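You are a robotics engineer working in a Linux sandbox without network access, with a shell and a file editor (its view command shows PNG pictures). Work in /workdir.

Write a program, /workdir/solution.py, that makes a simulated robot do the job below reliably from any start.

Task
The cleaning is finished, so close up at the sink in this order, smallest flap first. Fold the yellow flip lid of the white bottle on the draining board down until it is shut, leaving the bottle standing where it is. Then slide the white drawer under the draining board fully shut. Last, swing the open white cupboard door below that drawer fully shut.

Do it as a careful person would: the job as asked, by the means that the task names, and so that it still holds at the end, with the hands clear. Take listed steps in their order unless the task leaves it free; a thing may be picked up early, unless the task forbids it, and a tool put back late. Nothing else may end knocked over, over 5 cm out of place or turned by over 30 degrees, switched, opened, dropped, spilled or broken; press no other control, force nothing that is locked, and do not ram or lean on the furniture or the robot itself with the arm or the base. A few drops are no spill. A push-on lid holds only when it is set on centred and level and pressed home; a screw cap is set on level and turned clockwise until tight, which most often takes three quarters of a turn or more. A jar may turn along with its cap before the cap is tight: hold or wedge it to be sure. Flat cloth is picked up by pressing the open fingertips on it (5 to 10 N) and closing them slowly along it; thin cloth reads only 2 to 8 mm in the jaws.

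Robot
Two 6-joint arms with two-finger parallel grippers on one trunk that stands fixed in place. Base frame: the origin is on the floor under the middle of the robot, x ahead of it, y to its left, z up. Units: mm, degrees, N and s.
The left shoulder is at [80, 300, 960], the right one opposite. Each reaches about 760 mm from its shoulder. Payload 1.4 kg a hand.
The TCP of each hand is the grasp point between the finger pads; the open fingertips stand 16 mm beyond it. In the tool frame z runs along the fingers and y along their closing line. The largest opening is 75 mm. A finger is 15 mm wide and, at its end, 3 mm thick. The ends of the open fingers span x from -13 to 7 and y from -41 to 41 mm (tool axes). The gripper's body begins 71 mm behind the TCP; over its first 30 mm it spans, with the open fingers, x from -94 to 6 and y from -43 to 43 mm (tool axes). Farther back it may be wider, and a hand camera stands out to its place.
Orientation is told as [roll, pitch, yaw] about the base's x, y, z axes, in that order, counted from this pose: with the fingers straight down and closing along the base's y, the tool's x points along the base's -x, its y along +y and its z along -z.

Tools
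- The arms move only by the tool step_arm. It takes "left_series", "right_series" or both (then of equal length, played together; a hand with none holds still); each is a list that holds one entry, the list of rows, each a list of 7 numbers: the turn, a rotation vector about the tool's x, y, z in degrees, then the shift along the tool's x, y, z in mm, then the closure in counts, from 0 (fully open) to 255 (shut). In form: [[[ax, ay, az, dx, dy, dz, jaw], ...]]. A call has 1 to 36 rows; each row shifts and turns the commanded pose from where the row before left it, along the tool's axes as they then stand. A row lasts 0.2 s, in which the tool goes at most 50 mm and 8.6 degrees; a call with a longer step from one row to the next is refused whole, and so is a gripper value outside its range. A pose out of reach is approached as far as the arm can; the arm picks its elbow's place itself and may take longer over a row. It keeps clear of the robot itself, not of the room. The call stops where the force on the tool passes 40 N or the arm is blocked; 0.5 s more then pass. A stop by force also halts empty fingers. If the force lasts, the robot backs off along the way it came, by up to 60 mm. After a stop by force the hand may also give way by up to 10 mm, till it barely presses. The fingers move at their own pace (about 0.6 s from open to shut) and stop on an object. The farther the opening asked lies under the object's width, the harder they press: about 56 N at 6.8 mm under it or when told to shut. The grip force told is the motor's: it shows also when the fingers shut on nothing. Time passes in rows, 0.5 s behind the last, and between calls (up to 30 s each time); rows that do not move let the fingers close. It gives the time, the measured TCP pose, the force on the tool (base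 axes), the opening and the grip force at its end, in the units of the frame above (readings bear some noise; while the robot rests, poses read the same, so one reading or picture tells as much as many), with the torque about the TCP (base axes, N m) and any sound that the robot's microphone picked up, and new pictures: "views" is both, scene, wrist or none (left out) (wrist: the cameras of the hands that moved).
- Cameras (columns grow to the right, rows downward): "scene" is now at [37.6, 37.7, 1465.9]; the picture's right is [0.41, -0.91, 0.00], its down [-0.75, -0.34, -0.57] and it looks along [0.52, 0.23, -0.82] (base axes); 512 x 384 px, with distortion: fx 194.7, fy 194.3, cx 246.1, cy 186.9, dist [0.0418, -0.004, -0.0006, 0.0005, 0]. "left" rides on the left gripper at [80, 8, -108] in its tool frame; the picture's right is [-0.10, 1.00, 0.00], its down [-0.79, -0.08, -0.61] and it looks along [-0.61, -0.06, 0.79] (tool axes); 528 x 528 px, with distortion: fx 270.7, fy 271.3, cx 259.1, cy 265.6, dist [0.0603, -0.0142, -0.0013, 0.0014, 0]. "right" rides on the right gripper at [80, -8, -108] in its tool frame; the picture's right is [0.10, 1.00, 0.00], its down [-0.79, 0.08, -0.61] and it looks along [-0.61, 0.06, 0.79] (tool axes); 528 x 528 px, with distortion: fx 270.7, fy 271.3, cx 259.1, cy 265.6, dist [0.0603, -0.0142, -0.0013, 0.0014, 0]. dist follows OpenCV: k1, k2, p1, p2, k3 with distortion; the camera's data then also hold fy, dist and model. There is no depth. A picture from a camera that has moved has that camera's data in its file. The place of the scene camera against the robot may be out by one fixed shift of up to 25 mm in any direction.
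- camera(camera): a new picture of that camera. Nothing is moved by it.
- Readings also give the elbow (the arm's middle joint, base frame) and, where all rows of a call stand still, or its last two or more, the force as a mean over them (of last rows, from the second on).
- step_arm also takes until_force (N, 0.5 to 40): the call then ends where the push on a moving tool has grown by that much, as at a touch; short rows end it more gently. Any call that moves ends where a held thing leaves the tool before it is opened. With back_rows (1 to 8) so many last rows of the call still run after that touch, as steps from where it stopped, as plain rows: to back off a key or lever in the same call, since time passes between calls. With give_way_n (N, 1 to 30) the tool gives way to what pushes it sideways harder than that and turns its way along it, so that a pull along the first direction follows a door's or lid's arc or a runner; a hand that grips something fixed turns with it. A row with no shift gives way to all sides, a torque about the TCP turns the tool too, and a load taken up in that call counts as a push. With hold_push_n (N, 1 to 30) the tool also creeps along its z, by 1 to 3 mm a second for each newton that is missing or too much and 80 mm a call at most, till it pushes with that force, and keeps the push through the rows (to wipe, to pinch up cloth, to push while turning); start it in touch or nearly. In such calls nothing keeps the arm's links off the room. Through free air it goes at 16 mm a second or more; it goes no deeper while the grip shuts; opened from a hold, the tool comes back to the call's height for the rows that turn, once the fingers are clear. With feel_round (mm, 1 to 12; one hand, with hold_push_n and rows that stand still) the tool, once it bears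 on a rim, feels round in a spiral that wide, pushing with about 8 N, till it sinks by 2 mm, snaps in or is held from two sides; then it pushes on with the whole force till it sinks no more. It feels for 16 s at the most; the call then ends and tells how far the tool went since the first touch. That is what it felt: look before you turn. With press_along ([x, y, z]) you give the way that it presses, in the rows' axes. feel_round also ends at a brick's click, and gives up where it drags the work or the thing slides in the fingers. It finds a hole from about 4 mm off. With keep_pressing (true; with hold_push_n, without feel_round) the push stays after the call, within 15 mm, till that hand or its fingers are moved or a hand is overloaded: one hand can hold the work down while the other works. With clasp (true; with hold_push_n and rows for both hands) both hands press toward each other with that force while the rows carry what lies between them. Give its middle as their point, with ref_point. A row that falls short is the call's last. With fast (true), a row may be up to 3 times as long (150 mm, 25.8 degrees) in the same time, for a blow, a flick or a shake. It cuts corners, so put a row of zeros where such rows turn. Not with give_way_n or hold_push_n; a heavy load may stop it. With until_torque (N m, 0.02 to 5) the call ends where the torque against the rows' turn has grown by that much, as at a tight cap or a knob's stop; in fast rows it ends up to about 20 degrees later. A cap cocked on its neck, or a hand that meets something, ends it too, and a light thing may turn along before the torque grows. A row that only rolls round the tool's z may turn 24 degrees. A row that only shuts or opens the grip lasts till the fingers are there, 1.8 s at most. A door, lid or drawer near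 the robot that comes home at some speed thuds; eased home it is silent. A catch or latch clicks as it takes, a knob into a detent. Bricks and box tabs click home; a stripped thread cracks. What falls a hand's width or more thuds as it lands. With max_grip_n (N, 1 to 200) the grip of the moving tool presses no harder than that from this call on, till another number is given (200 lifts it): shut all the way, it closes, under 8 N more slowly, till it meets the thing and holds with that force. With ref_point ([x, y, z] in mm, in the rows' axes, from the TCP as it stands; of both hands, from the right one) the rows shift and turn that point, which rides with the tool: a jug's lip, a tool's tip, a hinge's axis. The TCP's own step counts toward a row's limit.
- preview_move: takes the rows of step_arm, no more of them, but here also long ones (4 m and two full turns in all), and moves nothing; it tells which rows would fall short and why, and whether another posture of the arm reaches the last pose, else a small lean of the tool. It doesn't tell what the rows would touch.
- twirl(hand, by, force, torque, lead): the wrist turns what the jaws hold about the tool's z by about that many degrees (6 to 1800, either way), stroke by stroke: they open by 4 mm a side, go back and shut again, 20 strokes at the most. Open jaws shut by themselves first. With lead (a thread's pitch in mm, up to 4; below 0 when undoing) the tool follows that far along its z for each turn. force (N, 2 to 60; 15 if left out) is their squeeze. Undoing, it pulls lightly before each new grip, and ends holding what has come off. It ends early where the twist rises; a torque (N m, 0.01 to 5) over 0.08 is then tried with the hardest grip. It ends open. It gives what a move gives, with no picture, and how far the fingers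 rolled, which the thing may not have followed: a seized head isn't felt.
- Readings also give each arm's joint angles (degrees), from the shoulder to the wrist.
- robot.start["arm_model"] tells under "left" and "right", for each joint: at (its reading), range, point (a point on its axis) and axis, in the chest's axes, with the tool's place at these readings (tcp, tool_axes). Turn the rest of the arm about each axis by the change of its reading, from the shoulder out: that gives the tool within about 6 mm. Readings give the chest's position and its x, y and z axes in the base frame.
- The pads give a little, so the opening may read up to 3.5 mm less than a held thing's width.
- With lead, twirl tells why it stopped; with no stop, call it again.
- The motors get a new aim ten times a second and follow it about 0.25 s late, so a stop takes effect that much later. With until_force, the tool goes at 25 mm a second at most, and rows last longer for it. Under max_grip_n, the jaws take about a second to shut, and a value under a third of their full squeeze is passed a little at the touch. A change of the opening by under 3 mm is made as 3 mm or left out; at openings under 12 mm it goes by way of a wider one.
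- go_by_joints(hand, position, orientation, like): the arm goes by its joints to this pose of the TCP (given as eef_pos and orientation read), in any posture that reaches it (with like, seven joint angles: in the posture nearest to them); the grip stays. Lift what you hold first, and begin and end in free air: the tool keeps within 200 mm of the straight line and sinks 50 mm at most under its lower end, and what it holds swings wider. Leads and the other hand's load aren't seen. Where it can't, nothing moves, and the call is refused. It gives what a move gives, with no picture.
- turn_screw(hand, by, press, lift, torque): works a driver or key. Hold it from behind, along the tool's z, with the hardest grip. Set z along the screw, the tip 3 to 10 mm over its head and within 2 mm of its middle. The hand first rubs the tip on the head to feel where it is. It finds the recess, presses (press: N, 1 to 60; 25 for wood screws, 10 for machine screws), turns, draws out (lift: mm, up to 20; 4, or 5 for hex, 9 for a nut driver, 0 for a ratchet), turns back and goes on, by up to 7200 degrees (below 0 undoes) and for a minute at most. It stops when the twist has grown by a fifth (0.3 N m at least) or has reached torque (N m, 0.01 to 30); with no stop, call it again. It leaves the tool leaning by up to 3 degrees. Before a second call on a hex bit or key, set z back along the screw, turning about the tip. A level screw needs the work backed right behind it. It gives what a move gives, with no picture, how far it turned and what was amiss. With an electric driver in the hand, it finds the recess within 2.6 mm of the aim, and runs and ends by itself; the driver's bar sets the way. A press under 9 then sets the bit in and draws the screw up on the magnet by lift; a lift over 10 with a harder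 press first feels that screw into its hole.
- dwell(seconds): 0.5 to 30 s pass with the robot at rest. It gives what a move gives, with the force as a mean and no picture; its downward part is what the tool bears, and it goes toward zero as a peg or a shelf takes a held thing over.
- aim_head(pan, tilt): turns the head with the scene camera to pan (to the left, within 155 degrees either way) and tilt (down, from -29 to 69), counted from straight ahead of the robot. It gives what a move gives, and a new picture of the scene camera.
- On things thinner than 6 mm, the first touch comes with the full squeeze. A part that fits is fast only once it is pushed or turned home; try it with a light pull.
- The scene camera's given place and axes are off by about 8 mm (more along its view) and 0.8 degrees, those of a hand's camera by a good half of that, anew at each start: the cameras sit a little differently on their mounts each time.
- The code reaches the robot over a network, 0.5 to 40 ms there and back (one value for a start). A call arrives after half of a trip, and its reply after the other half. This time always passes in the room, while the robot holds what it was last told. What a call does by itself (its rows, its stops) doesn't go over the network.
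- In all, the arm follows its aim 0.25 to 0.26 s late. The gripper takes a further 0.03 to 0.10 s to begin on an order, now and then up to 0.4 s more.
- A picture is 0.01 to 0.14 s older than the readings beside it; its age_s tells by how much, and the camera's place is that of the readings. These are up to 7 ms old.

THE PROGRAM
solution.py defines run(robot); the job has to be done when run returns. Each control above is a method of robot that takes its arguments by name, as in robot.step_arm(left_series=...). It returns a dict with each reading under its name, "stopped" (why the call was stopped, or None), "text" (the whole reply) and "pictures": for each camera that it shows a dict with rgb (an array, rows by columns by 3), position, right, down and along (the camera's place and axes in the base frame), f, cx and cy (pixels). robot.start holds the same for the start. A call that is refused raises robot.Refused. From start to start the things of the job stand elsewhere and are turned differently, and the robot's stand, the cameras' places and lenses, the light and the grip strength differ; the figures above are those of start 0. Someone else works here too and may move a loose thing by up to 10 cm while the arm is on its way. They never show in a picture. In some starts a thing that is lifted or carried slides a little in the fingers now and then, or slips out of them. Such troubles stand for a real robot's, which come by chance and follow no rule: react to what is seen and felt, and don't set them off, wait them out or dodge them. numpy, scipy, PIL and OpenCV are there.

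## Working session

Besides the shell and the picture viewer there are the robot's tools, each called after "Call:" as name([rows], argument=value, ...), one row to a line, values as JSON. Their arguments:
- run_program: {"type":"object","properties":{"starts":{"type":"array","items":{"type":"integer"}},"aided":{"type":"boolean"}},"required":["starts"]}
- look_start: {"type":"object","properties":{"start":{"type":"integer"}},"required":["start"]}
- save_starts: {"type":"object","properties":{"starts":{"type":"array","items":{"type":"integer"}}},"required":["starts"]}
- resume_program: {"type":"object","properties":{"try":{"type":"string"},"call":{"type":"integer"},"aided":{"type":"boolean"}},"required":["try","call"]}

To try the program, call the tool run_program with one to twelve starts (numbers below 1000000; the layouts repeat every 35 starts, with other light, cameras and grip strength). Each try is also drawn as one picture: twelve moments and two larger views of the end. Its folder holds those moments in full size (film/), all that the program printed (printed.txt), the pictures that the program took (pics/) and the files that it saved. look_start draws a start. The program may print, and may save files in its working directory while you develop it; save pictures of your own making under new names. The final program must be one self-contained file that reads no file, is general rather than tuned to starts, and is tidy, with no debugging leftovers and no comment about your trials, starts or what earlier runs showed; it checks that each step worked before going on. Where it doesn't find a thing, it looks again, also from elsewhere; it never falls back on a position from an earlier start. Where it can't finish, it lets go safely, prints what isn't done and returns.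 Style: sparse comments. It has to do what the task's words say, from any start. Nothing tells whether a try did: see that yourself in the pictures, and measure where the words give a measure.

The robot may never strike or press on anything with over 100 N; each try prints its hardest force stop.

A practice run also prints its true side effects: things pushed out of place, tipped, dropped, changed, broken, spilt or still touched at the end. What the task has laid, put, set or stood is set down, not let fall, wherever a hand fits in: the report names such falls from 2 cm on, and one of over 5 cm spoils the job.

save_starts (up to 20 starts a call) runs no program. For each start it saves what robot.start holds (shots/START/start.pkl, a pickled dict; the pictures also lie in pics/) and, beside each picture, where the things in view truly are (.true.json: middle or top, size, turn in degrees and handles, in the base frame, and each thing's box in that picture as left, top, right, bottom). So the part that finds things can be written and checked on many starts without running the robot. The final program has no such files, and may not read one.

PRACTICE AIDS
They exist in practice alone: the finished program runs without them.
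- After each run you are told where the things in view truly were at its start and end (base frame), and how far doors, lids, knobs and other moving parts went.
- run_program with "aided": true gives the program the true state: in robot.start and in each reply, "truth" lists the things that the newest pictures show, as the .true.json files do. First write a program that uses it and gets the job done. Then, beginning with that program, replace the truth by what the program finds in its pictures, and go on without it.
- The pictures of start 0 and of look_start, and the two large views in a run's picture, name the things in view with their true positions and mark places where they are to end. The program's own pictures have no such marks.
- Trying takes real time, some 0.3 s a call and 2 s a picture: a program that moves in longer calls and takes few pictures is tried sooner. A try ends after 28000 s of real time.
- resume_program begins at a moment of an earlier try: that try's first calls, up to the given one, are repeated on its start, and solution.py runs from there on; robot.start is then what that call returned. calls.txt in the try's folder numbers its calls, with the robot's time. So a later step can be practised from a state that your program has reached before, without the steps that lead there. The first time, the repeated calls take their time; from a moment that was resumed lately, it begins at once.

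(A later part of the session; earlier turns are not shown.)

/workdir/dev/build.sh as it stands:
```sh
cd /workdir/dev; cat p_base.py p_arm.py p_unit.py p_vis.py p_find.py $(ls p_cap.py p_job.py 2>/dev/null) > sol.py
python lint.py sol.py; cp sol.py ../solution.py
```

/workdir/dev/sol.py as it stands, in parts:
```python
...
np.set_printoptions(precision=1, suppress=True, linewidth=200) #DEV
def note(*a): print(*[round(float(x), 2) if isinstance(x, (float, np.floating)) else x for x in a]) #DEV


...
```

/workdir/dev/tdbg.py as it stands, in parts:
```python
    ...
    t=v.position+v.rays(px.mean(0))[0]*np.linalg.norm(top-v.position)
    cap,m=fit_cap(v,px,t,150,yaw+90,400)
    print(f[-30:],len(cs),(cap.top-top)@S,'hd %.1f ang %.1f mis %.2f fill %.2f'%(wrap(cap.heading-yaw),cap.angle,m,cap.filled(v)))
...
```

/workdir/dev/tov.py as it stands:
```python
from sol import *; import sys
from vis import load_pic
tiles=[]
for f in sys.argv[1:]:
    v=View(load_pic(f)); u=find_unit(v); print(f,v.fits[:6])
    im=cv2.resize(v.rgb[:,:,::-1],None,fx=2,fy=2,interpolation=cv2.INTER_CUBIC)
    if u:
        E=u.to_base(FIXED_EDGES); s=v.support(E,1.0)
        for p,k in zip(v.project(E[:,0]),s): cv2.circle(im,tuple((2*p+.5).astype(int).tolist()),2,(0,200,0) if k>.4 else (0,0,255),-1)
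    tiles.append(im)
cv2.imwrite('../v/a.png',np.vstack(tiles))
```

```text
     settle [ 0.5 -1.3  1.2]
 look [ 721.3  201.5 1063.5] hd 90.44 ang 4.06 mis 0.93 pad [15.2 -3.5 13.9] dip 12.47 tilt [1.8 0.3 7. ] [4.3, 60.0, 20.0, [729.0, 200.0, 962.0]]
     settle [-1.2 -1.9  0. ]
     settle [-0.5  1.5  0.4]
 look [ 720.3  201.5 1062.4] hd 90.17 ang 5.32 mis 0.78 pad [10.5 -3.2 14.6] dip 11.2 tilt [1.8 0.5 7.1] [4.3, 60.0, 20.0, [729.0, 200.0, 962.0]]
press 8 click [11.6 -2.3 12.4]
 look [ 721.8  200.  1063.3] hd 89.58 ang -0.64 mis 0.33 pad [ -9.7 122.3  46.9] dip 11.93 tilt [1.7 0.4 7.3] [-0.0, 60.0, 20.0, [729.0, 200.0, 962.0]]
   travel left [-1.   2.3  3.1]
unit (array([533.8, 291.3]), -0.5, 63.0, 20.5) [206, 76, 73, 57]
head shift [-8.2 23.1 -0. ] [525.5 314.4   0. ]
   travel right [2.2 3.4 3.2]
push drawer right [-305.  780.  -15.   20.    0.] 0
   main [ -21.4 -306.   782.6] [-7.7 -4.9  5.1]  [-0.0, 32.1, 20.0, [729.0, 200.0, 962.0]]
   8 [ -14.7 -305.8  782.7] [-5.  -3.5  2.6]  [-0.0, 25.6, 20.0, [729.0, 200.0, 962.0]]
   1 [  -5.6 -306.5  782.9] [-4.7 -3.3  2.7]  [-0.0, 16.1, 20.0, [729.0, 200.0, 962.0]]
   -6 [   4.7 -306.8  785. ] [-2.7 -3.9  2.2] thud [-0.0, 0.2, 20.0, [729.0, 200.0, 962.0]]
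   -13 [  10.8 -305.3  784.1] [-5.3 -4.7  2.6] thud [-0.0, 0.1, 20.0, [729.0, 200.0, 962.0]]
   -20 [  11.5 -305.5  783. ] [-9.5 -7.1  5.1] thud [-0.0, -0.0, 20.0, [729.0, 200.0, 962.0]]
   -27 [  12.  -305.3  781.4] [-11.9  -5.2   5.5] thud [-0.0, -0.0, 20.0, [729.0, 200.0, 962.0]]
   travel right [ 4.1 -0.4  1.3]
unit (array([525.8, 315.6]), -0.5, 4.5, 20.5) [201, 77, 68, 56]
   travel left [-0.2 -1.3  1.7]
push door left [-290.  560.    0.   40.  -80.] 0
   main [ -15.2 -292.5  563.3] [-1.3  1.1  2.8]  [-0.0, 0.0, 2.5]
   8 [  -4.9 -293.9  566.3] [-2.8  0.1  2.9] click [-0.0, 0.0, 0.0]
   1 [   2.3 -293.5  566.6] [-3.2  1.3  3.3] click [-0.0, 0.0, 0.0]
   -6 [   5.8 -292.5  564.7] [-4.   2.3  4.9] click [-0.0, 0.0, -0.0]
   -13 [   6.1 -293.8  561.2] [-7.8  3.6  7.5] click [-0.0, 0.0, -0.0]
   step 2 stopped in row 2 (left hand): the force on the tool changed by as much as was asked; the commanded pose now lies on the row's line, as far along as the tool got []
   -20 [   4.8 -296.7  557. ] [-0.5 -1.1 -0.3] click [-0.0, 0.0, 0.0]
   travel left [ 5.6 -0.4  2.2]
unit (array([525.7, 315.7]), -0.5, 0.0, 3.5) [194, 77, 64, 53]
The lid, the drawer and the door are shut.

start 46: the program ran to its end; ended at 108 s after 58 calls; force stops 0; side effects: none; picture: runs/020_start46/film.png
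truly, at the start (base frame, mm): cream cleaner flip lid middle [462.0, 486.0, 1085.0], turned to 100.0 degrees (shut 0.0, open 150.0); sink drawer middle [507.0, 384.0, 734.0], slid to 60.0 (shut 0.0, open 334.0); sink left door middle [387.0, 275.0, 390.0], turned to 20.0 degrees (shut 0.0, open 95.0); sink plug middle [362.0, 408.0, 719.0], turned -135.0 degrees; dish brush middle [624.0, 359.0, 724.0], turned -135.0 degrees; bike cleaner middle [621.0, 579.0, 1001.0], turned -55.0 degrees; glass cleaner middle [519.0, 653.0, 961.0], turned -55.0 degrees; bike cleaner trigger middle [596.0, 561.0, 1096.0], turned to -0.0 degrees (shut 0.0, open 22.0); chain oil middle [788.0, 499.0, 970.0], turned -55.0 degrees
truly, at the end (base frame, mm): cream cleaner flip lid middle [442.0, 505.0, 1069.0], turned to -0.0 degrees (shut 0.0, open 150.0); sink drawer middle [550.0, 426.0, 734.0], slid to 0.0 (shut 0.0, open 334.0); sink left door middle [442.0, 318.0, 390.0], turned to 0.0 degrees (shut 0.0, open 95.0); cream cleaner middle [443.0, 505.0, 962.0], turned -135.0 degrees; glass cleaner trigger middle [494.0, 636.0, 1016.0], turned to -0.0 degrees (shut 0.0, open 22.0); descaler spray trigger middle [97.0, 856.0, 1062.0], turned to -0.0 degrees (shut 0.0, open 22.0); dresser right drawer middle [203.0, 781.0, 750.0], slid to 0.0 (shut 0.0, open 322.0); descaler spray middle [122.0, 873.0, 1000.0], turned -55.0 degrees; glass cleaner middle [519.0, 653.0, 961.0], turned -55.0 degrees; bike cleaner trigger middle [596.0, 561.0, 1096.0], turned to -0.0 degrees (shut 0.0, open 22.0); steel pot lid middle [442.0, 831.0, 911.0], turned -135.0 degrees
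truly, parts that move: cream cleaner flip lid turns from 0 (shut) to 150 (open) degrees: 100 at the start, -0 to 100 on the way, -0 at the end; sink drawer slides from 0 (shut) to 334 (open) mm: 60 at the start, 0 to 60 on the way, 0 at the end; sink left door turns from 0 (shut) to 95 (open) degrees: 20 at the start, 0 to 20 on the way, 0 at the end; bike cleaner trigger turns from 0 (shut) to 22 (open) degrees: -0 at the start, -0 to -0 on the way, -0 at the end; descaler spray trigger turns from 0 (shut) to 22 (open) degrees: -0 at the start, -0 to -0 on the way, -0 at the end; dresser right drawer slides from 0 (shut) to 322 (open) mm: 0 at the start, 0 to 0 on the way, 0 at the end; glass cleaner trigger turns from 0 (shut) to 22 (open) degrees: -0 at the start, -0 to -0 on the way, -0 at the end; chain oil button slides from 0 (shut) to 4 (open) mm: -0 at the start, -0 to -0 on the way, -0 at the end
g 99.75 mis 0.8 pad [-67.4  43.6  29.4] dip 12.67 tilt [ 0.9 -0.  -0.9] [100.0, 60.0, 20.0, [443.0, 505.0, 962.0]]
     settle [3.8 0.6 1.6]
     settle [-0.5  0.4 -1.1]
 look [ 437.5  504.4 1068.8] hd 89.29 ang 99.75 mis 0.8 pad [-60.8   0.4  22.2] dip 12.53 tilt [ 1.1 -0.  -0.9] [100.0, 60.0, 20.0, [443.0, 505.0, 962.0]]
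 look [ 438.   504.4 1069.8] hd 92.18 ang 5.01 mis 0.71 pad [ 3.  -0.2 13.1] dip 13.03 tilt [ 1.2  0.1 -1.1] [5.1, 60.0, 20.0, [443.0, 505.0, 962.0]]
     settle [-2.8  1.3  1.9]
     settle [ 0.7 -0.2 -0.4]
 look [ 438.7  503.8 1069. ] hd 90.7 ang 5.32 mis 0.8 pad [12.1  0.8 13.9] dip 11.92 tilt [ 1.1  0.  -1.2] [5.0, 60.0, 20.0, [443.0, 505.0, 962.0]]
press 8  [12.3  0.9 13.9]
 look [ 438.7  503.  1069.2] hd 91.53 ang 4.51 mis 0.76 pad [12.5  0.2 13.6] dip 11.63 tilt [ 0.9  0.2 -1.2] [5.0, 60.0, 20.0, [443.0, 505.0, 962.0]]
press 12  [13.5 -0.  13.4]
 look [ 437.8  503.4 1068.8] hd 91.32 ang 4.6 mis 0.89 pad [12.9 -0.4 13.8] dip 11.42 tilt [ 1.1  0.  -1.1] [4.9, 60.0, 20.0, [443.0, 505.0, 962.0]]
press 16 click [11.5 -0.5 11.4]
 look [ 438.6  503.  1068.4] hd 90.79 ang -0.74 mis 0.4 pad [ -7.  125.5  47.4] dip 12.54 tilt [ 0.7 -0.  -0.8] [-0.0, 60.0, 20.0, [443.0, 505.0, 962.0]]
   travel left [ 0.4  0.4 -1.8]
unit (array([278.6, 443.9]), 45.4, 63.0, 20.5) [172, 67, 58, 48]
head shift [11.5 15.6  0. ] [290.1 459.5   0. ]
   travel left [ 3.9 -1.8  3.2]
push drawer left [-335.  780.  -15.   20.   80.] 0
   main [ -16.1 -334.6  784.1] [-1.4  3.8  3.5] thud [-0.0, 0.3, 20.0, [443.0, 505.0, 962.0]]
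   8 [ -10.3 -335.2  783. ] [-2.1  2.   2.1] thud [-0.0, 0.0, 20.0, [443.0, 505.0, 962.0]]
   1 [  -9.5 -335.3  782.4] [-7.3  3.7  3.7] thud [-0.0, -0.0, 20.0, [443.0, 505.0, 962.0]]
   -6 [  -8.9 -335.2  782.1] [-9.3  3.9  3.8] thud [-0.0, -0.0, 20.0, [443.0, 505.0, 962.0]]
   travel left [3.1 0.3 3.9]
unit (array([290.1, 459.5]), 45.4, 3.0, 20.5) [179, 68, 60, 51]
   travel left [-2.8 -0.4  0.9]
push door left [-290.  630.    0.   30.   80.] 0
   main [ -14.8 -292.6  633.8] [-0.7  2.   3. ] click [-0.0, 0.0, 0.0, [443.0, 505.0, 962.0]]
   8 [  -9.2 -291.9  634.7] [-1.5  2.2  2.6] click [-0.0, 0.0, -0.0, [443.0, 505.0, 962.0]]
   1 [  -8.6 -291.7  633.4] [-4.5  3.7  5.1] click [-0.0, 0.0, -0.0, [443.0, 505.0, 962.0]]
   -6 [  -7.9 -292.4  632.6] [-7.3  4.2  5.8] click [-0.0, 0.0, -0.0, [443.0, 505.0, 962.0]]
   travel left [ 0.6  1.4 -0. ]
unit (array([292.3, 459.4]), 45.4, 0.0, 2.5) [179, 68, 61, 50]
The lid, the drawer and the door are shut.

start 47: the program ran to its end; ended at 107 s after 62 calls; force stops 0; side effects: none; picture: runs/020_start47/film.png
truly, at the start (base frame, mm): cream cleaner flip lid middle [783.0, 223.0, 1085.0], turned to 100.0 degrees (shut 0.0, open 150.0); sink drawer middle [780.0, 163.0, 734.0], slid to 60.0 (shut 0.0, open 334.0); sink left door middle [618.0, 171.0, 390.0], turned to 20.0 degrees (shut 0.0, open 95.0); cream cleaner middle [783.0, 250.0, 962.0], turned -180.0 degrees
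truly, at the end (base frame, mm): cream cleaner flip lid middle [783.0, 250.0, 1069.0], turned to -0.0 degrees (shut 0.0, open 150.0); sink drawer middle [840.0, 163.0, 734.0], slid to 0.0 (shut 0.0, open 334.0); sink left door middle [687.0, 162.0, 390.0], turned to 0.0 degrees (shut 0.0, open 95.0)
truly, parts that move: cream cleaner flip lid turns from 0 (shut) to 150 (open) degrees: 100 at the start, -0 to 100 on the way, -0 at the end; sink drawer slides from 0 (shut) to 334 (open) mm: 60 at the start, 0 to 60 on the way, 0 at the end; sink left door turns from 0 (shut) to 95 (open) degrees: 20 at the start, 0 to 20 on the way, 0 at the end; glass cleaner trigger turns from 0 (shut) to 22 (open) degrees: -0 at the start, -0 to -0 on the way, -0 at the end; bike cleaner trigger turns from 0 (shut) to 22 (open) degrees: -0 at the start, -0 to -0 on the way, -0 at the end; chain oil button slides from 0 (shut) to 4 (open) mm: -0 at the start, -0 to -0 on the way, -0 at the end; sink middle door turns from 0 (shut) to 95 (open) degrees: 0 at the start, 0 to 0 on the way, 0 at the end
]
     settle [ 0.5  0.4 -3.9]
     settle [ 0.4  0.3 -3.5]
 look [ 783.2  251.7 1067.4] hd 90.48 ang 99.38 mis 1.12 pad [-58.4  -3.   24.4] dip 11.7 tilt [ 0.3  0.5 -1.6] [100.0, 60.0, 20.0, [783.0, 250.0, 962.0]]
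 look [ 783.1  255.5 1068. ] hd 88.17 ang 5.37 mis 0.67 pad [-3.8 -2.8 12.7] dip 12.24 tilt [ 0.7  0.3 -1.7] [5.0, 60.0, 20.0, [783.0, 251.0, 962.0]]
     settle [-1.3  1.9  5.7]
     settle [-1.4  0.8  5.4]
     settle [ 0.4 -0.5  4.5]
     settle [ 0.4 -0.8 -2.7]
     settle [ 0.5 -0.2 -3.2]
     settle [ 0.7 -0.9 -3.3]
 look [ 781.7  254.  1066.9] hd 89.56 ang 4.22 mis 0.55 pad [12.6 -3.3 14.4] dip 12.03 tilt [ 0.5  0.4 -1.7] [4.6, 60.0, 20.0, [783.0, 250.0, 962.0]]
press 8 click [13.1 -3.  12.2]
 look [ 781.8  251.6 1067.2] hd 90.22 ang -0.34 mis 0.3 pad [ 61.3 113.4  46.6] dip 12.83 tilt [ 0.4  0.3 -1.9] [-0.0, 60.0, 20.0, [783.0, 250.0, 962.0]]
   travel left [2.7 2.3 2.1]
unit (array([674.8, 389.7]), -0.1, 61.5, 20.25) [188, 56, 74, 58]
head shift [  6.9 -24.8   0. ] [681.6 364.9   0. ]
   travel left [-2.4  2.   2.4]
push drawer left [-335.  780.  -15.   10.   80.] 0
   main [ -15.5 -336.4  789. ] [-7.4  4.   5.6] thud [-0.0, 0.3, 20.0, [783.0, 250.0, 962.0]]
   8 [  -9.  -336.7  787.6] [-4.2  1.7  3. ] thud [-0.0, 0.3, 20.0, [783.0, 250.0, 962.0]]
   1 [  -2.  -337.1  789.2] [-4.9  2.2  3.1] thud [-0.0, 0.2, 20.0, [783.0, 250.0, 962.0]]
   step 2 stopped in row 2 (left hand): the force on the tool changed by as much as was asked; the commanded pose now lies on the row's line, as far along as the tool got []
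   -6 [  -2.  -338.6  789.8] [-0.1 -0.   0.7] thud [-0.0, 0.0, 20.0, [783.0, 250.0, 962.0]]
   travel left [2.1 1.4 0.3]
unit (array([681.7, 364.8]), -0.2, 0.0, 20.5) [184, 59, 65, 60]
   travel left [1.6 1.1 2. ]
push door left [-170.  600.  -15.   30.   80.] 0
   main [ -10.2 -169.4  607.9] [-5.3  1.9  6.8] click [-0.0, 0.0, 0.0, [783.0, 250.0, 962.0]]
   8 [  -4.  -170.3  607.7] [-4.7  1.7  4.9] click [-0.0, 0.0, -0.0, [783.0, 250.0, 962.0]]
   1 [  -3.1 -169.3  601.6] [-10.7   1.4   7.2] click [-0.0, 0.0, -0.0, [783.0, 250.0, 962.0]]
   step 2 stopped in row 2 (left hand): the force on the tool changed by as much as was asked; the commanded pose now lies on the row's line, as far along as the tool got []
   -6 [  -3.9 -171.   597.8] [-0.9 -0.1  1. ] click [-0.0, 0.0, 0.0, [783.0, 250.0, 962.0]]
   travel left [2.2 2.9 0.5]
unit (array([681.7, 366.2]), -0.2, -3.0, 3.75) [179, 59, 68, 52]
The lid, the drawer and the door are shut.

start 48: the program ran to its end; ended at 118 s after 64 calls; force stops 0; side effects: none; picture: runs/020_start48/film.png
truly, at the start (base frame, mm): cream cleaner flip lid middle [702.0, 73.0, 1085.0], turned to 100.0 degrees (shut 0.0, open 150.0); sink drawer middle [630.0, 13.0, 734.0], slid to 60.0 (shut 0.0, open 334.0); sink left door middle [468.0, 21.0, 390.0], turned to 20.0 degrees (shut 0.0, open 95.0); cream cleaner middle [702.0, 100.0, 962.0], turned -180.0 degrees; dish brush middle [695.0, -88.0, 724.0], turned -180.0 degrees; dresser right drawer middle [695.0, 509.0, 750.0], slid to 0.0 (shut 0.0, open 322.0); sink middle door middle [537.0, -393.0, 467.0], turned to 0.0 degrees (shut 0.0, open 95.0)
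truly, at the end (base frame, mm): cream cleaner flip lid middle [702.0, 100.0, 1069.0], turned to -0.0 degrees (shut 0.0, open 150.0); sink drawer middle [690.0, 13.0, 734.0], slid to 0.0 (shut 0.0, open 334.0); sink left door middle [537.0, 12.0, 390.0], turned to 0.0 degrees (shut 0.0, open 95.0)
truly, parts that move: cream cleaner flip lid turns from 0 (shut) to 150 (open) degrees: 100 at the start, -0 to 100 on the way, -0 at the end; sink drawer slides from 0 (shut) to 334 (open) mm: 60 at the start, 0 to 60 on the way, 0 at the end; sink left door turns from 0 (shut) to 95 (open) degrees: 20 at the start, 0 to 20 on the way, 0 at the end; dresser right drawer slides from 0 (shut) to 322 (open) mm: 0 at the start, 0 to 0 on the way, 0 at the end; sink middle door turns from 0 (shut) to 95 (open) degrees: 0 at the start, 0 to 0 on the way, 0 at the end; bike cleaner trigger turns from 0 (shut) to 22 (open) degrees: -0 at the start, -0 to -0 on the way, -0 at the end; glass cleaner trigger turns from 0 (shut) to 22 (open) degrees: -0 at the start, -0 to -0 on the way, -0 at the end; chain oil button slides from 0 (shut) to 4 (open) mm: -0 at the start, -0 to -0 on the way, -0 at the end
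1, 60.0, 20.0, [702.0, 100.0, 962.0]]
     settle [-1.7  4.7  7.5]
     settle [-0.7 -2.1 -2.3]
     settle [-0.  -1.4  1.6]
     settle [1.1 0.3 2.2]
     settle [ 0.3 -2.1  2.8]
     settle [ 0.7  0.7 -2.1]
 look [ 703.4  100.1 1062.3] hd 85.09 ang 5.04 mis 0.7 pad [13.4  0.2 13. ] dip 12.15 tilt [0.  0.  1.1] [5.2, 60.0, 20.0, [702.0, 100.0, 962.0]]
press 8  [13.  -0.3 12.8]
 look [ 703.2   99.9 1062.4] hd 83.24 ang 4.89 mis 0.7 pad [13.3  0.1 12.8] dip 11.84 tilt [0.  0.1 1.1] [5.1, 60.0, 20.0, [702.0, 100.0, 962.0]]
press 12  [14.9 -0.1 12.9]
 look [ 703.9  101.  1062.4] hd 80.31 ang 5.07 mis 0.64 pad [13.2  1.1 12.8] dip 11.28 tilt [0.1 0.  1.1] [5.1, 60.0, 20.0, [702.0, 100.0, 962.0]]
press 16 click [14.3  1.3 10.3]
 look [ 703.2   99.8 1062.4] hd 80.58 ang 0.1 mis 0.3 pad [ 30.8 123.6  48. ] dip 13.11 tilt [-0.1  0.1  1.1] [-0.0, 60.0, 20.0, [702.0, 100.0, 962.0]]
   travel left [ 1.4  1.5 -0.2]
unit (array([547.7, 210.1]), -0.2, 61.5, 20.25) [213, 74, 77, 61]
head shift [-14.3   6.2  -0. ] [533.4 216.3   0. ]
   travel right [0.1 2.7 4.4]
push drawer right [-90. 780. -15.  20.  40.] 0
   main [-18.3 -89.9 783.1] [-4.6 -6.8  2.8] thud [-0.0, 0.3, 20.0, [702.0, 100.0, 962.0]]
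   8 [ -9.2 -88.5 785.7] [-1.6 -0.6  2.2] thud [-0.0, 0.2, 20.0, [702.0, 100.0, 962.0]]
   step 2 stopped in row 2 (right hand): the force on the tool changed by as much as was asked; the commanded pose now lies on the row's line, as far along as the tool got []
   1 [ -9.  -88.9 782.7] [2.8 4.6 0. ] thud [-0.0, 0.0, 20.0, [702.0, 100.0, 962.0]]
   travel right [ 3.8 -1.2 -0. ]
unit (array([532. , 216.3]), -0.2, 0.0, 20.25) [210, 77, 70, 62]
   travel left [-1.6  3.7 -1.2]
push door left [-170.  600.  -15.   40.   80.] 0
   main [ -17.5 -173.1  599.9] [-1.3  0.3  0.9]  [-0.0, 0.0, 3.9, [702.0, 100.0, 962.0]]
   8 [ -10.6 -172.8  601.1] [-1.7  1.9  4.5] click [-0.0, 0.0, 0.0, [702.0, 100.0, 962.0]]
   1 [  -5.4 -171.   600.2] [-2.   1.6  2.9] click [-0.0, 0.0, 0.0, [702.0, 100.0, 962.0]]
   -6 [  -5.2 -171.4  597.5] [-8.4  2.8  6.5] click [-0.0, 0.0, -0.0, [702.0, 100.0, 962.0]]
   step 2 stopped in row 2 (left hand): the force on the tool changed by as much as was asked; the commanded pose now lies on the row's line, as far along as the tool got []
   -13 [  -6.5 -173.6  592.7] [-0.9  0.3  0.7] click [-0.0, 0.0, 0.0, [702.0, 100.0, 962.0]]
   travel left [-0.3  0.7 -2.6]
unit (array([533.6, 215.9]), -0.3, -3.0, 1.25) [198, 77, 69, 52]
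The lid, the drawer and the door are shut.

start 49: the program ran to its end; ended at 122 s after 71 calls; force stops 0; side effects: none; picture: runs/020_start49/film.png
truly, at the start (base frame, mm): cream cleaner flip lid middle [468.0, 479.0, 1085.0], turned to 100.0 degrees (shut 0.0, open 150.0); sink drawer middle [507.0, 384.0, 734.0], slid to 60.0 (shut 0.0, open 334.0); sink left door middle [387.0, 275.0, 390.0], turned to 20.0 degrees (shut 0.0, open 95.0); sink plug middle [362.0, 408.0, 719.0], turned -135.0 degrees; cream cleaner middle [449.0, 499.0, 962.0], turned -135.0 degrees; dish brush middle [624.0, 359.0, 724.0], turned -135.0 degrees; bike cleaner middle [628.0, 573.0, 1001.0], turned -55.0 degrees; glass cleaner middle [525.0, 647.0, 961.0], turned -55.0 degrees; bike cleaner trigger middle [603.0, 555.0, 1096.0], turned to -0.0 degrees (shut 0.0, open 22.0); chain oil middle [788.0, 499.0, 970.0], turned -55.0 degrees
truly, at the end (base frame, mm): cream cleaner flip lid middle [449.0, 499.0, 1069.0], turned to -0.0 degrees (shut 0.0, open 150.0); sink drawer middle [550.0, 426.0, 734.0], slid to -0.0 (shut 0.0, open 334.0); sink left door middle [442.0, 318.0, 390.0], turned to 0.0 degrees (shut 0.0, open 95.0); cream cleaner middle [449.0, 499.0, 962.0], turned -135.0 degrees; glass cleaner trigger middle [500.0, 629.0, 1016.0], turned to -0.0 degrees (shut 0.0, open 22.0); descaler spray trigger middle [97.0, 856.0, 1062.0], turned to -0.0 degrees (shut 0.0, open 22.0); dresser right drawer middle [203.0, 781.0, 750.0], slid to 0.0 (shut 0.0, open 322.0); descaler spray middle [122.0, 873.0, 1000.0], turned -55.0 degrees; glass cleaner middle [525.0, 647.0, 961.0], turned -55.0 degrees; steel pot lid middle [442.0, 831.0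, 911.0], turned -135.0 degrees
truly, parts that move: cream cleaner flip lid turns from 0 (shut) to 150 (open) degrees: 100 at the start, -0 to 100 on the way, -0 at the end; sink drawer slides from 0 (shut) to 334 (open) mm: 60 at the start, -0 to 60 on the way, -0 at the end; sink left door turns from 0 (shut) to 95 (open) degrees: 20 at the start, -0 to 20 on the way, 0 at the end; bike cleaner trigger turns from 0 (shut) to 22 (open) degrees: -0 at the start, -0 to -0 on the way, -0 at the end; descaler spray trigger turns from 0 (shut) to 22 (open) degrees: -0 at the start, -0 to -0 on the way, -0 at the end; dresser right drawer slides from 0 (shut) to 322 (open) mm: 0 at the start, 0 to 0 on the way, 0 at the end; glass cleaner trigger turns from 0 (shut) to 22 (open) degrees: -0 at the start, -0 to -0 on the way, -0 at the end; chain oil button slides from 0 (shut) to 4 (open) mm: -0 at the start, -0 to -0 on the way, -0 at the end
11.34 tilt [-1.  -0.3  0.2] [5.2, 60.0, 20.0, [449.0, 499.0, 962.0]]
press 8  [11.3  0.1 16.8]
 look [ 463.1  506.7 1054.4] hd 91.07 ang 5.91 mis 0.84 pad [11.4  0.6 16.4] dip 11.21 tilt [-1.  -0.3  0.3] [5.2, 60.0, 20.0, [449.0, 499.0, 962.0]]
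press 12  [11.5  0.7 16.5]
 look [ 462.9  506.2 1054.1] hd 90.76 ang 5.83 mis 1.0 pad [11.7  0.3 16.7] dip 11.11 tilt [-1.  -0.3  0.3] [5.2, 60.0, 20.0, [449.0, 499.0, 962.0]]
press 16  [11.8  0.7 16.7]
 look [ 462.5  505.1 1053.4] hd 90.1 ang 6.61 mis 0.85 pad [12.7 -0.5 17.3] dip 10.94 tilt [-1.  -0.3  0.3] [5.2, 60.0, 20.0, [449.0, 499.0, 962.0]]
     settle [ 0.7 -0.5  1.9]
     settle [ 0.4 -0.1  1.8]
 look [ 462.3  504.  1052.8] hd 90.72 ang 6.15 mis 0.74 pad [12.5 -1.9 17.1] dip 9.73 tilt [-1.1 -0.2  0.1] [5.1, 60.0, 20.0, [449.0, 499.0, 962.0]]
     settle [ 0.6 -1.4  0.4]
 look [ 462.6  503.8 1052.7] hd 90.79 ang 6.57 mis 0.72 pad [12.7 -1.8 17.4] dip 9.42 tilt [-1.1 -0.2  0.2] [5.1, 60.0, 20.0, [449.0, 499.0, 962.0]]
     settle [ 0.5 -1.8  1.9]
     settle [0.  0.8 2.2]
     settle [-0.3  0.4  0.7]
 look [ 463.1  504.9 1052.8] hd 90.62 ang 6.55 mis 0.77 pad [10.6  0.6 16.9] dip 9.72 tilt [-1.1 -0.2  0.1] [5.1, 60.0, 20.0, [449.0, 499.0, 962.0]]
press 20 click [10.7  0.8 14.5]
 look [ 464.1  504.6 1054.9] hd 90.59 ang -0.04 mis 0.49 pad [ -5.6 126.1  49.6] dip 10.63 tilt [-1.2 -0.3 -0. ] [-0.0, 60.0, 20.0, [449.0, 499.0, 962.0]]
   travel left [ 0.   0.3 -3. ]
unit (array([291.2, 474.9]), 45.0, 61.5, 20.5) [164, 57, 59, 48]
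head shift [18.2 -5.9 -0. ] [309.4 469.    0. ]
   travel left [ 2.1 -3.   4.3]
push drawer left [-335.  780.  -15.   10.   80.] 0
   main [ -16.5 -335.1  783.6] [-1.2 -0.5 -0.1] thud [-0.0, 0.2, 20.0, [449.0, 499.0, 962.0]]
   8 [ -15.5 -335.1  782.9] [-6.8  3.3  5.4] thud [-0.0, -0.0, 20.0, [449.0, 499.0, 962.0]]
   1 [ -15.  -335.3  782.7] [-8.8  5.   5.5] thud [-0.0, -0.0, 20.0, [449.0, 499.0, 962.0]]
   travel left [1.  2.6 4.4]
unit (array([312.7, 467.9]), 45.0, 3.0, 20.75) [172, 58, 63, 51]
   travel left [ 2.4 -4.6  2.3]
push door left [-290.  630.    0.   30.   80.] 0
   main [ -19.1 -291.7  634.3] [-3.6  3.2  4. ] click [-0.0, -0.0, -0.0, [449.0, 499.0, 962.0]]
   8 [ -18.1 -291.8  634.2] [-5.9  1.1  2.1] click [-0.0, -0.0, -0.0, [449.0, 499.0, 962.0]]
   1 [ -17.7 -291.7  633. ] [-9.7  5.2  6.1] click [-0.0, -0.0, -0.0, [449.0, 499.0, 962.0]]
   travel left [0.5 1.2 2.3]
unit (array([311.9, 467.9]), 45.0, 0.0, 1.0) [170, 57, 61, 51]
The lid, the drawer and the door are shut.
```

```bash
cd /workdir/dev && sed -i "s/else x for x in a\]) #DEV/else x for x in a], file=open('log.txt', 'a')) #DEV/" p_base.py p_arm.py && sh build.sh && grep -n "def note" sol.py; P=$(ls ../runs/020_start38/pics/*left.png | sed -n '2p;3p;4p;5p'); echo $P; sed -i 's/fit_cap(v,px,t,150,yaw+90,400)/fit_cap(v,px,t,[*top,yaw+90],[500,500,150,400])/' tdbg.py; python tdbg.py $P; cp ../v/a.png ../v/b.png; ls ../runs/020_start36/pics/*scene.png; python tov.py $(ls ../runs/020_start36/pics/*scene.png | sed -n 3p)
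```

```text
86:def note(*a): print(*[round(float(x), 2) if isinstance(x, (float, np.floating)) else x for x in a], file=open('log.txt', 'a')) #DEV
../runs/020_start38/pics/011_left.png ../runs/020_start38/pics/014_left.png ../runs/020_start38/pics/024_left.png ../runs/020_start38/pics/025_left.png
/020_start38/pics/011_left.png 1 [ 2.7  3.2 -5.4] hd 61.2 ang 99.6 mis 0.95 fill 0.88
/020_start38/pics/014_left.png 2 [ 6.7  4.9 -5.9] hd 89.7 ang 99.8 mis 1.39 fill 0.88
/020_start38/pics/024_left.png 1 [25.1  3.1  0.8] hd 73.8 ang 108.1 mis 2.52 fill 0.92
/020_start38/pics/025_left.png 1 [25.2  3.2  0.7] hd 74.0 ang 108.0 mis 2.52 fill 0.93
../runs/020_start36/pics/000_scene.png
../runs/020_start36/pics/006_scene.png
../runs/020_start36/pics/007_scene.png
../runs/020_start36/pics/050_scene.png
../runs/020_start36/pics/051_scene.png
../runs/020_start36/pics/064_scene.png
../runs/020_start36/pics/076_scene.png
../runs/020_start36/pics/007_scene.png [[173, 51, 66, 56, 743, 48, 6], [122, 42, 48, 32, 1106, 419, 11], [120, 44, 48, 28, 1086, 410, 22], [117, 47, 45, 25, 1026, 338, 11], [96, 26, 37, 33, 754, 44, -31], [92, 27, 32, 33, 1509, 167, 25]]
```

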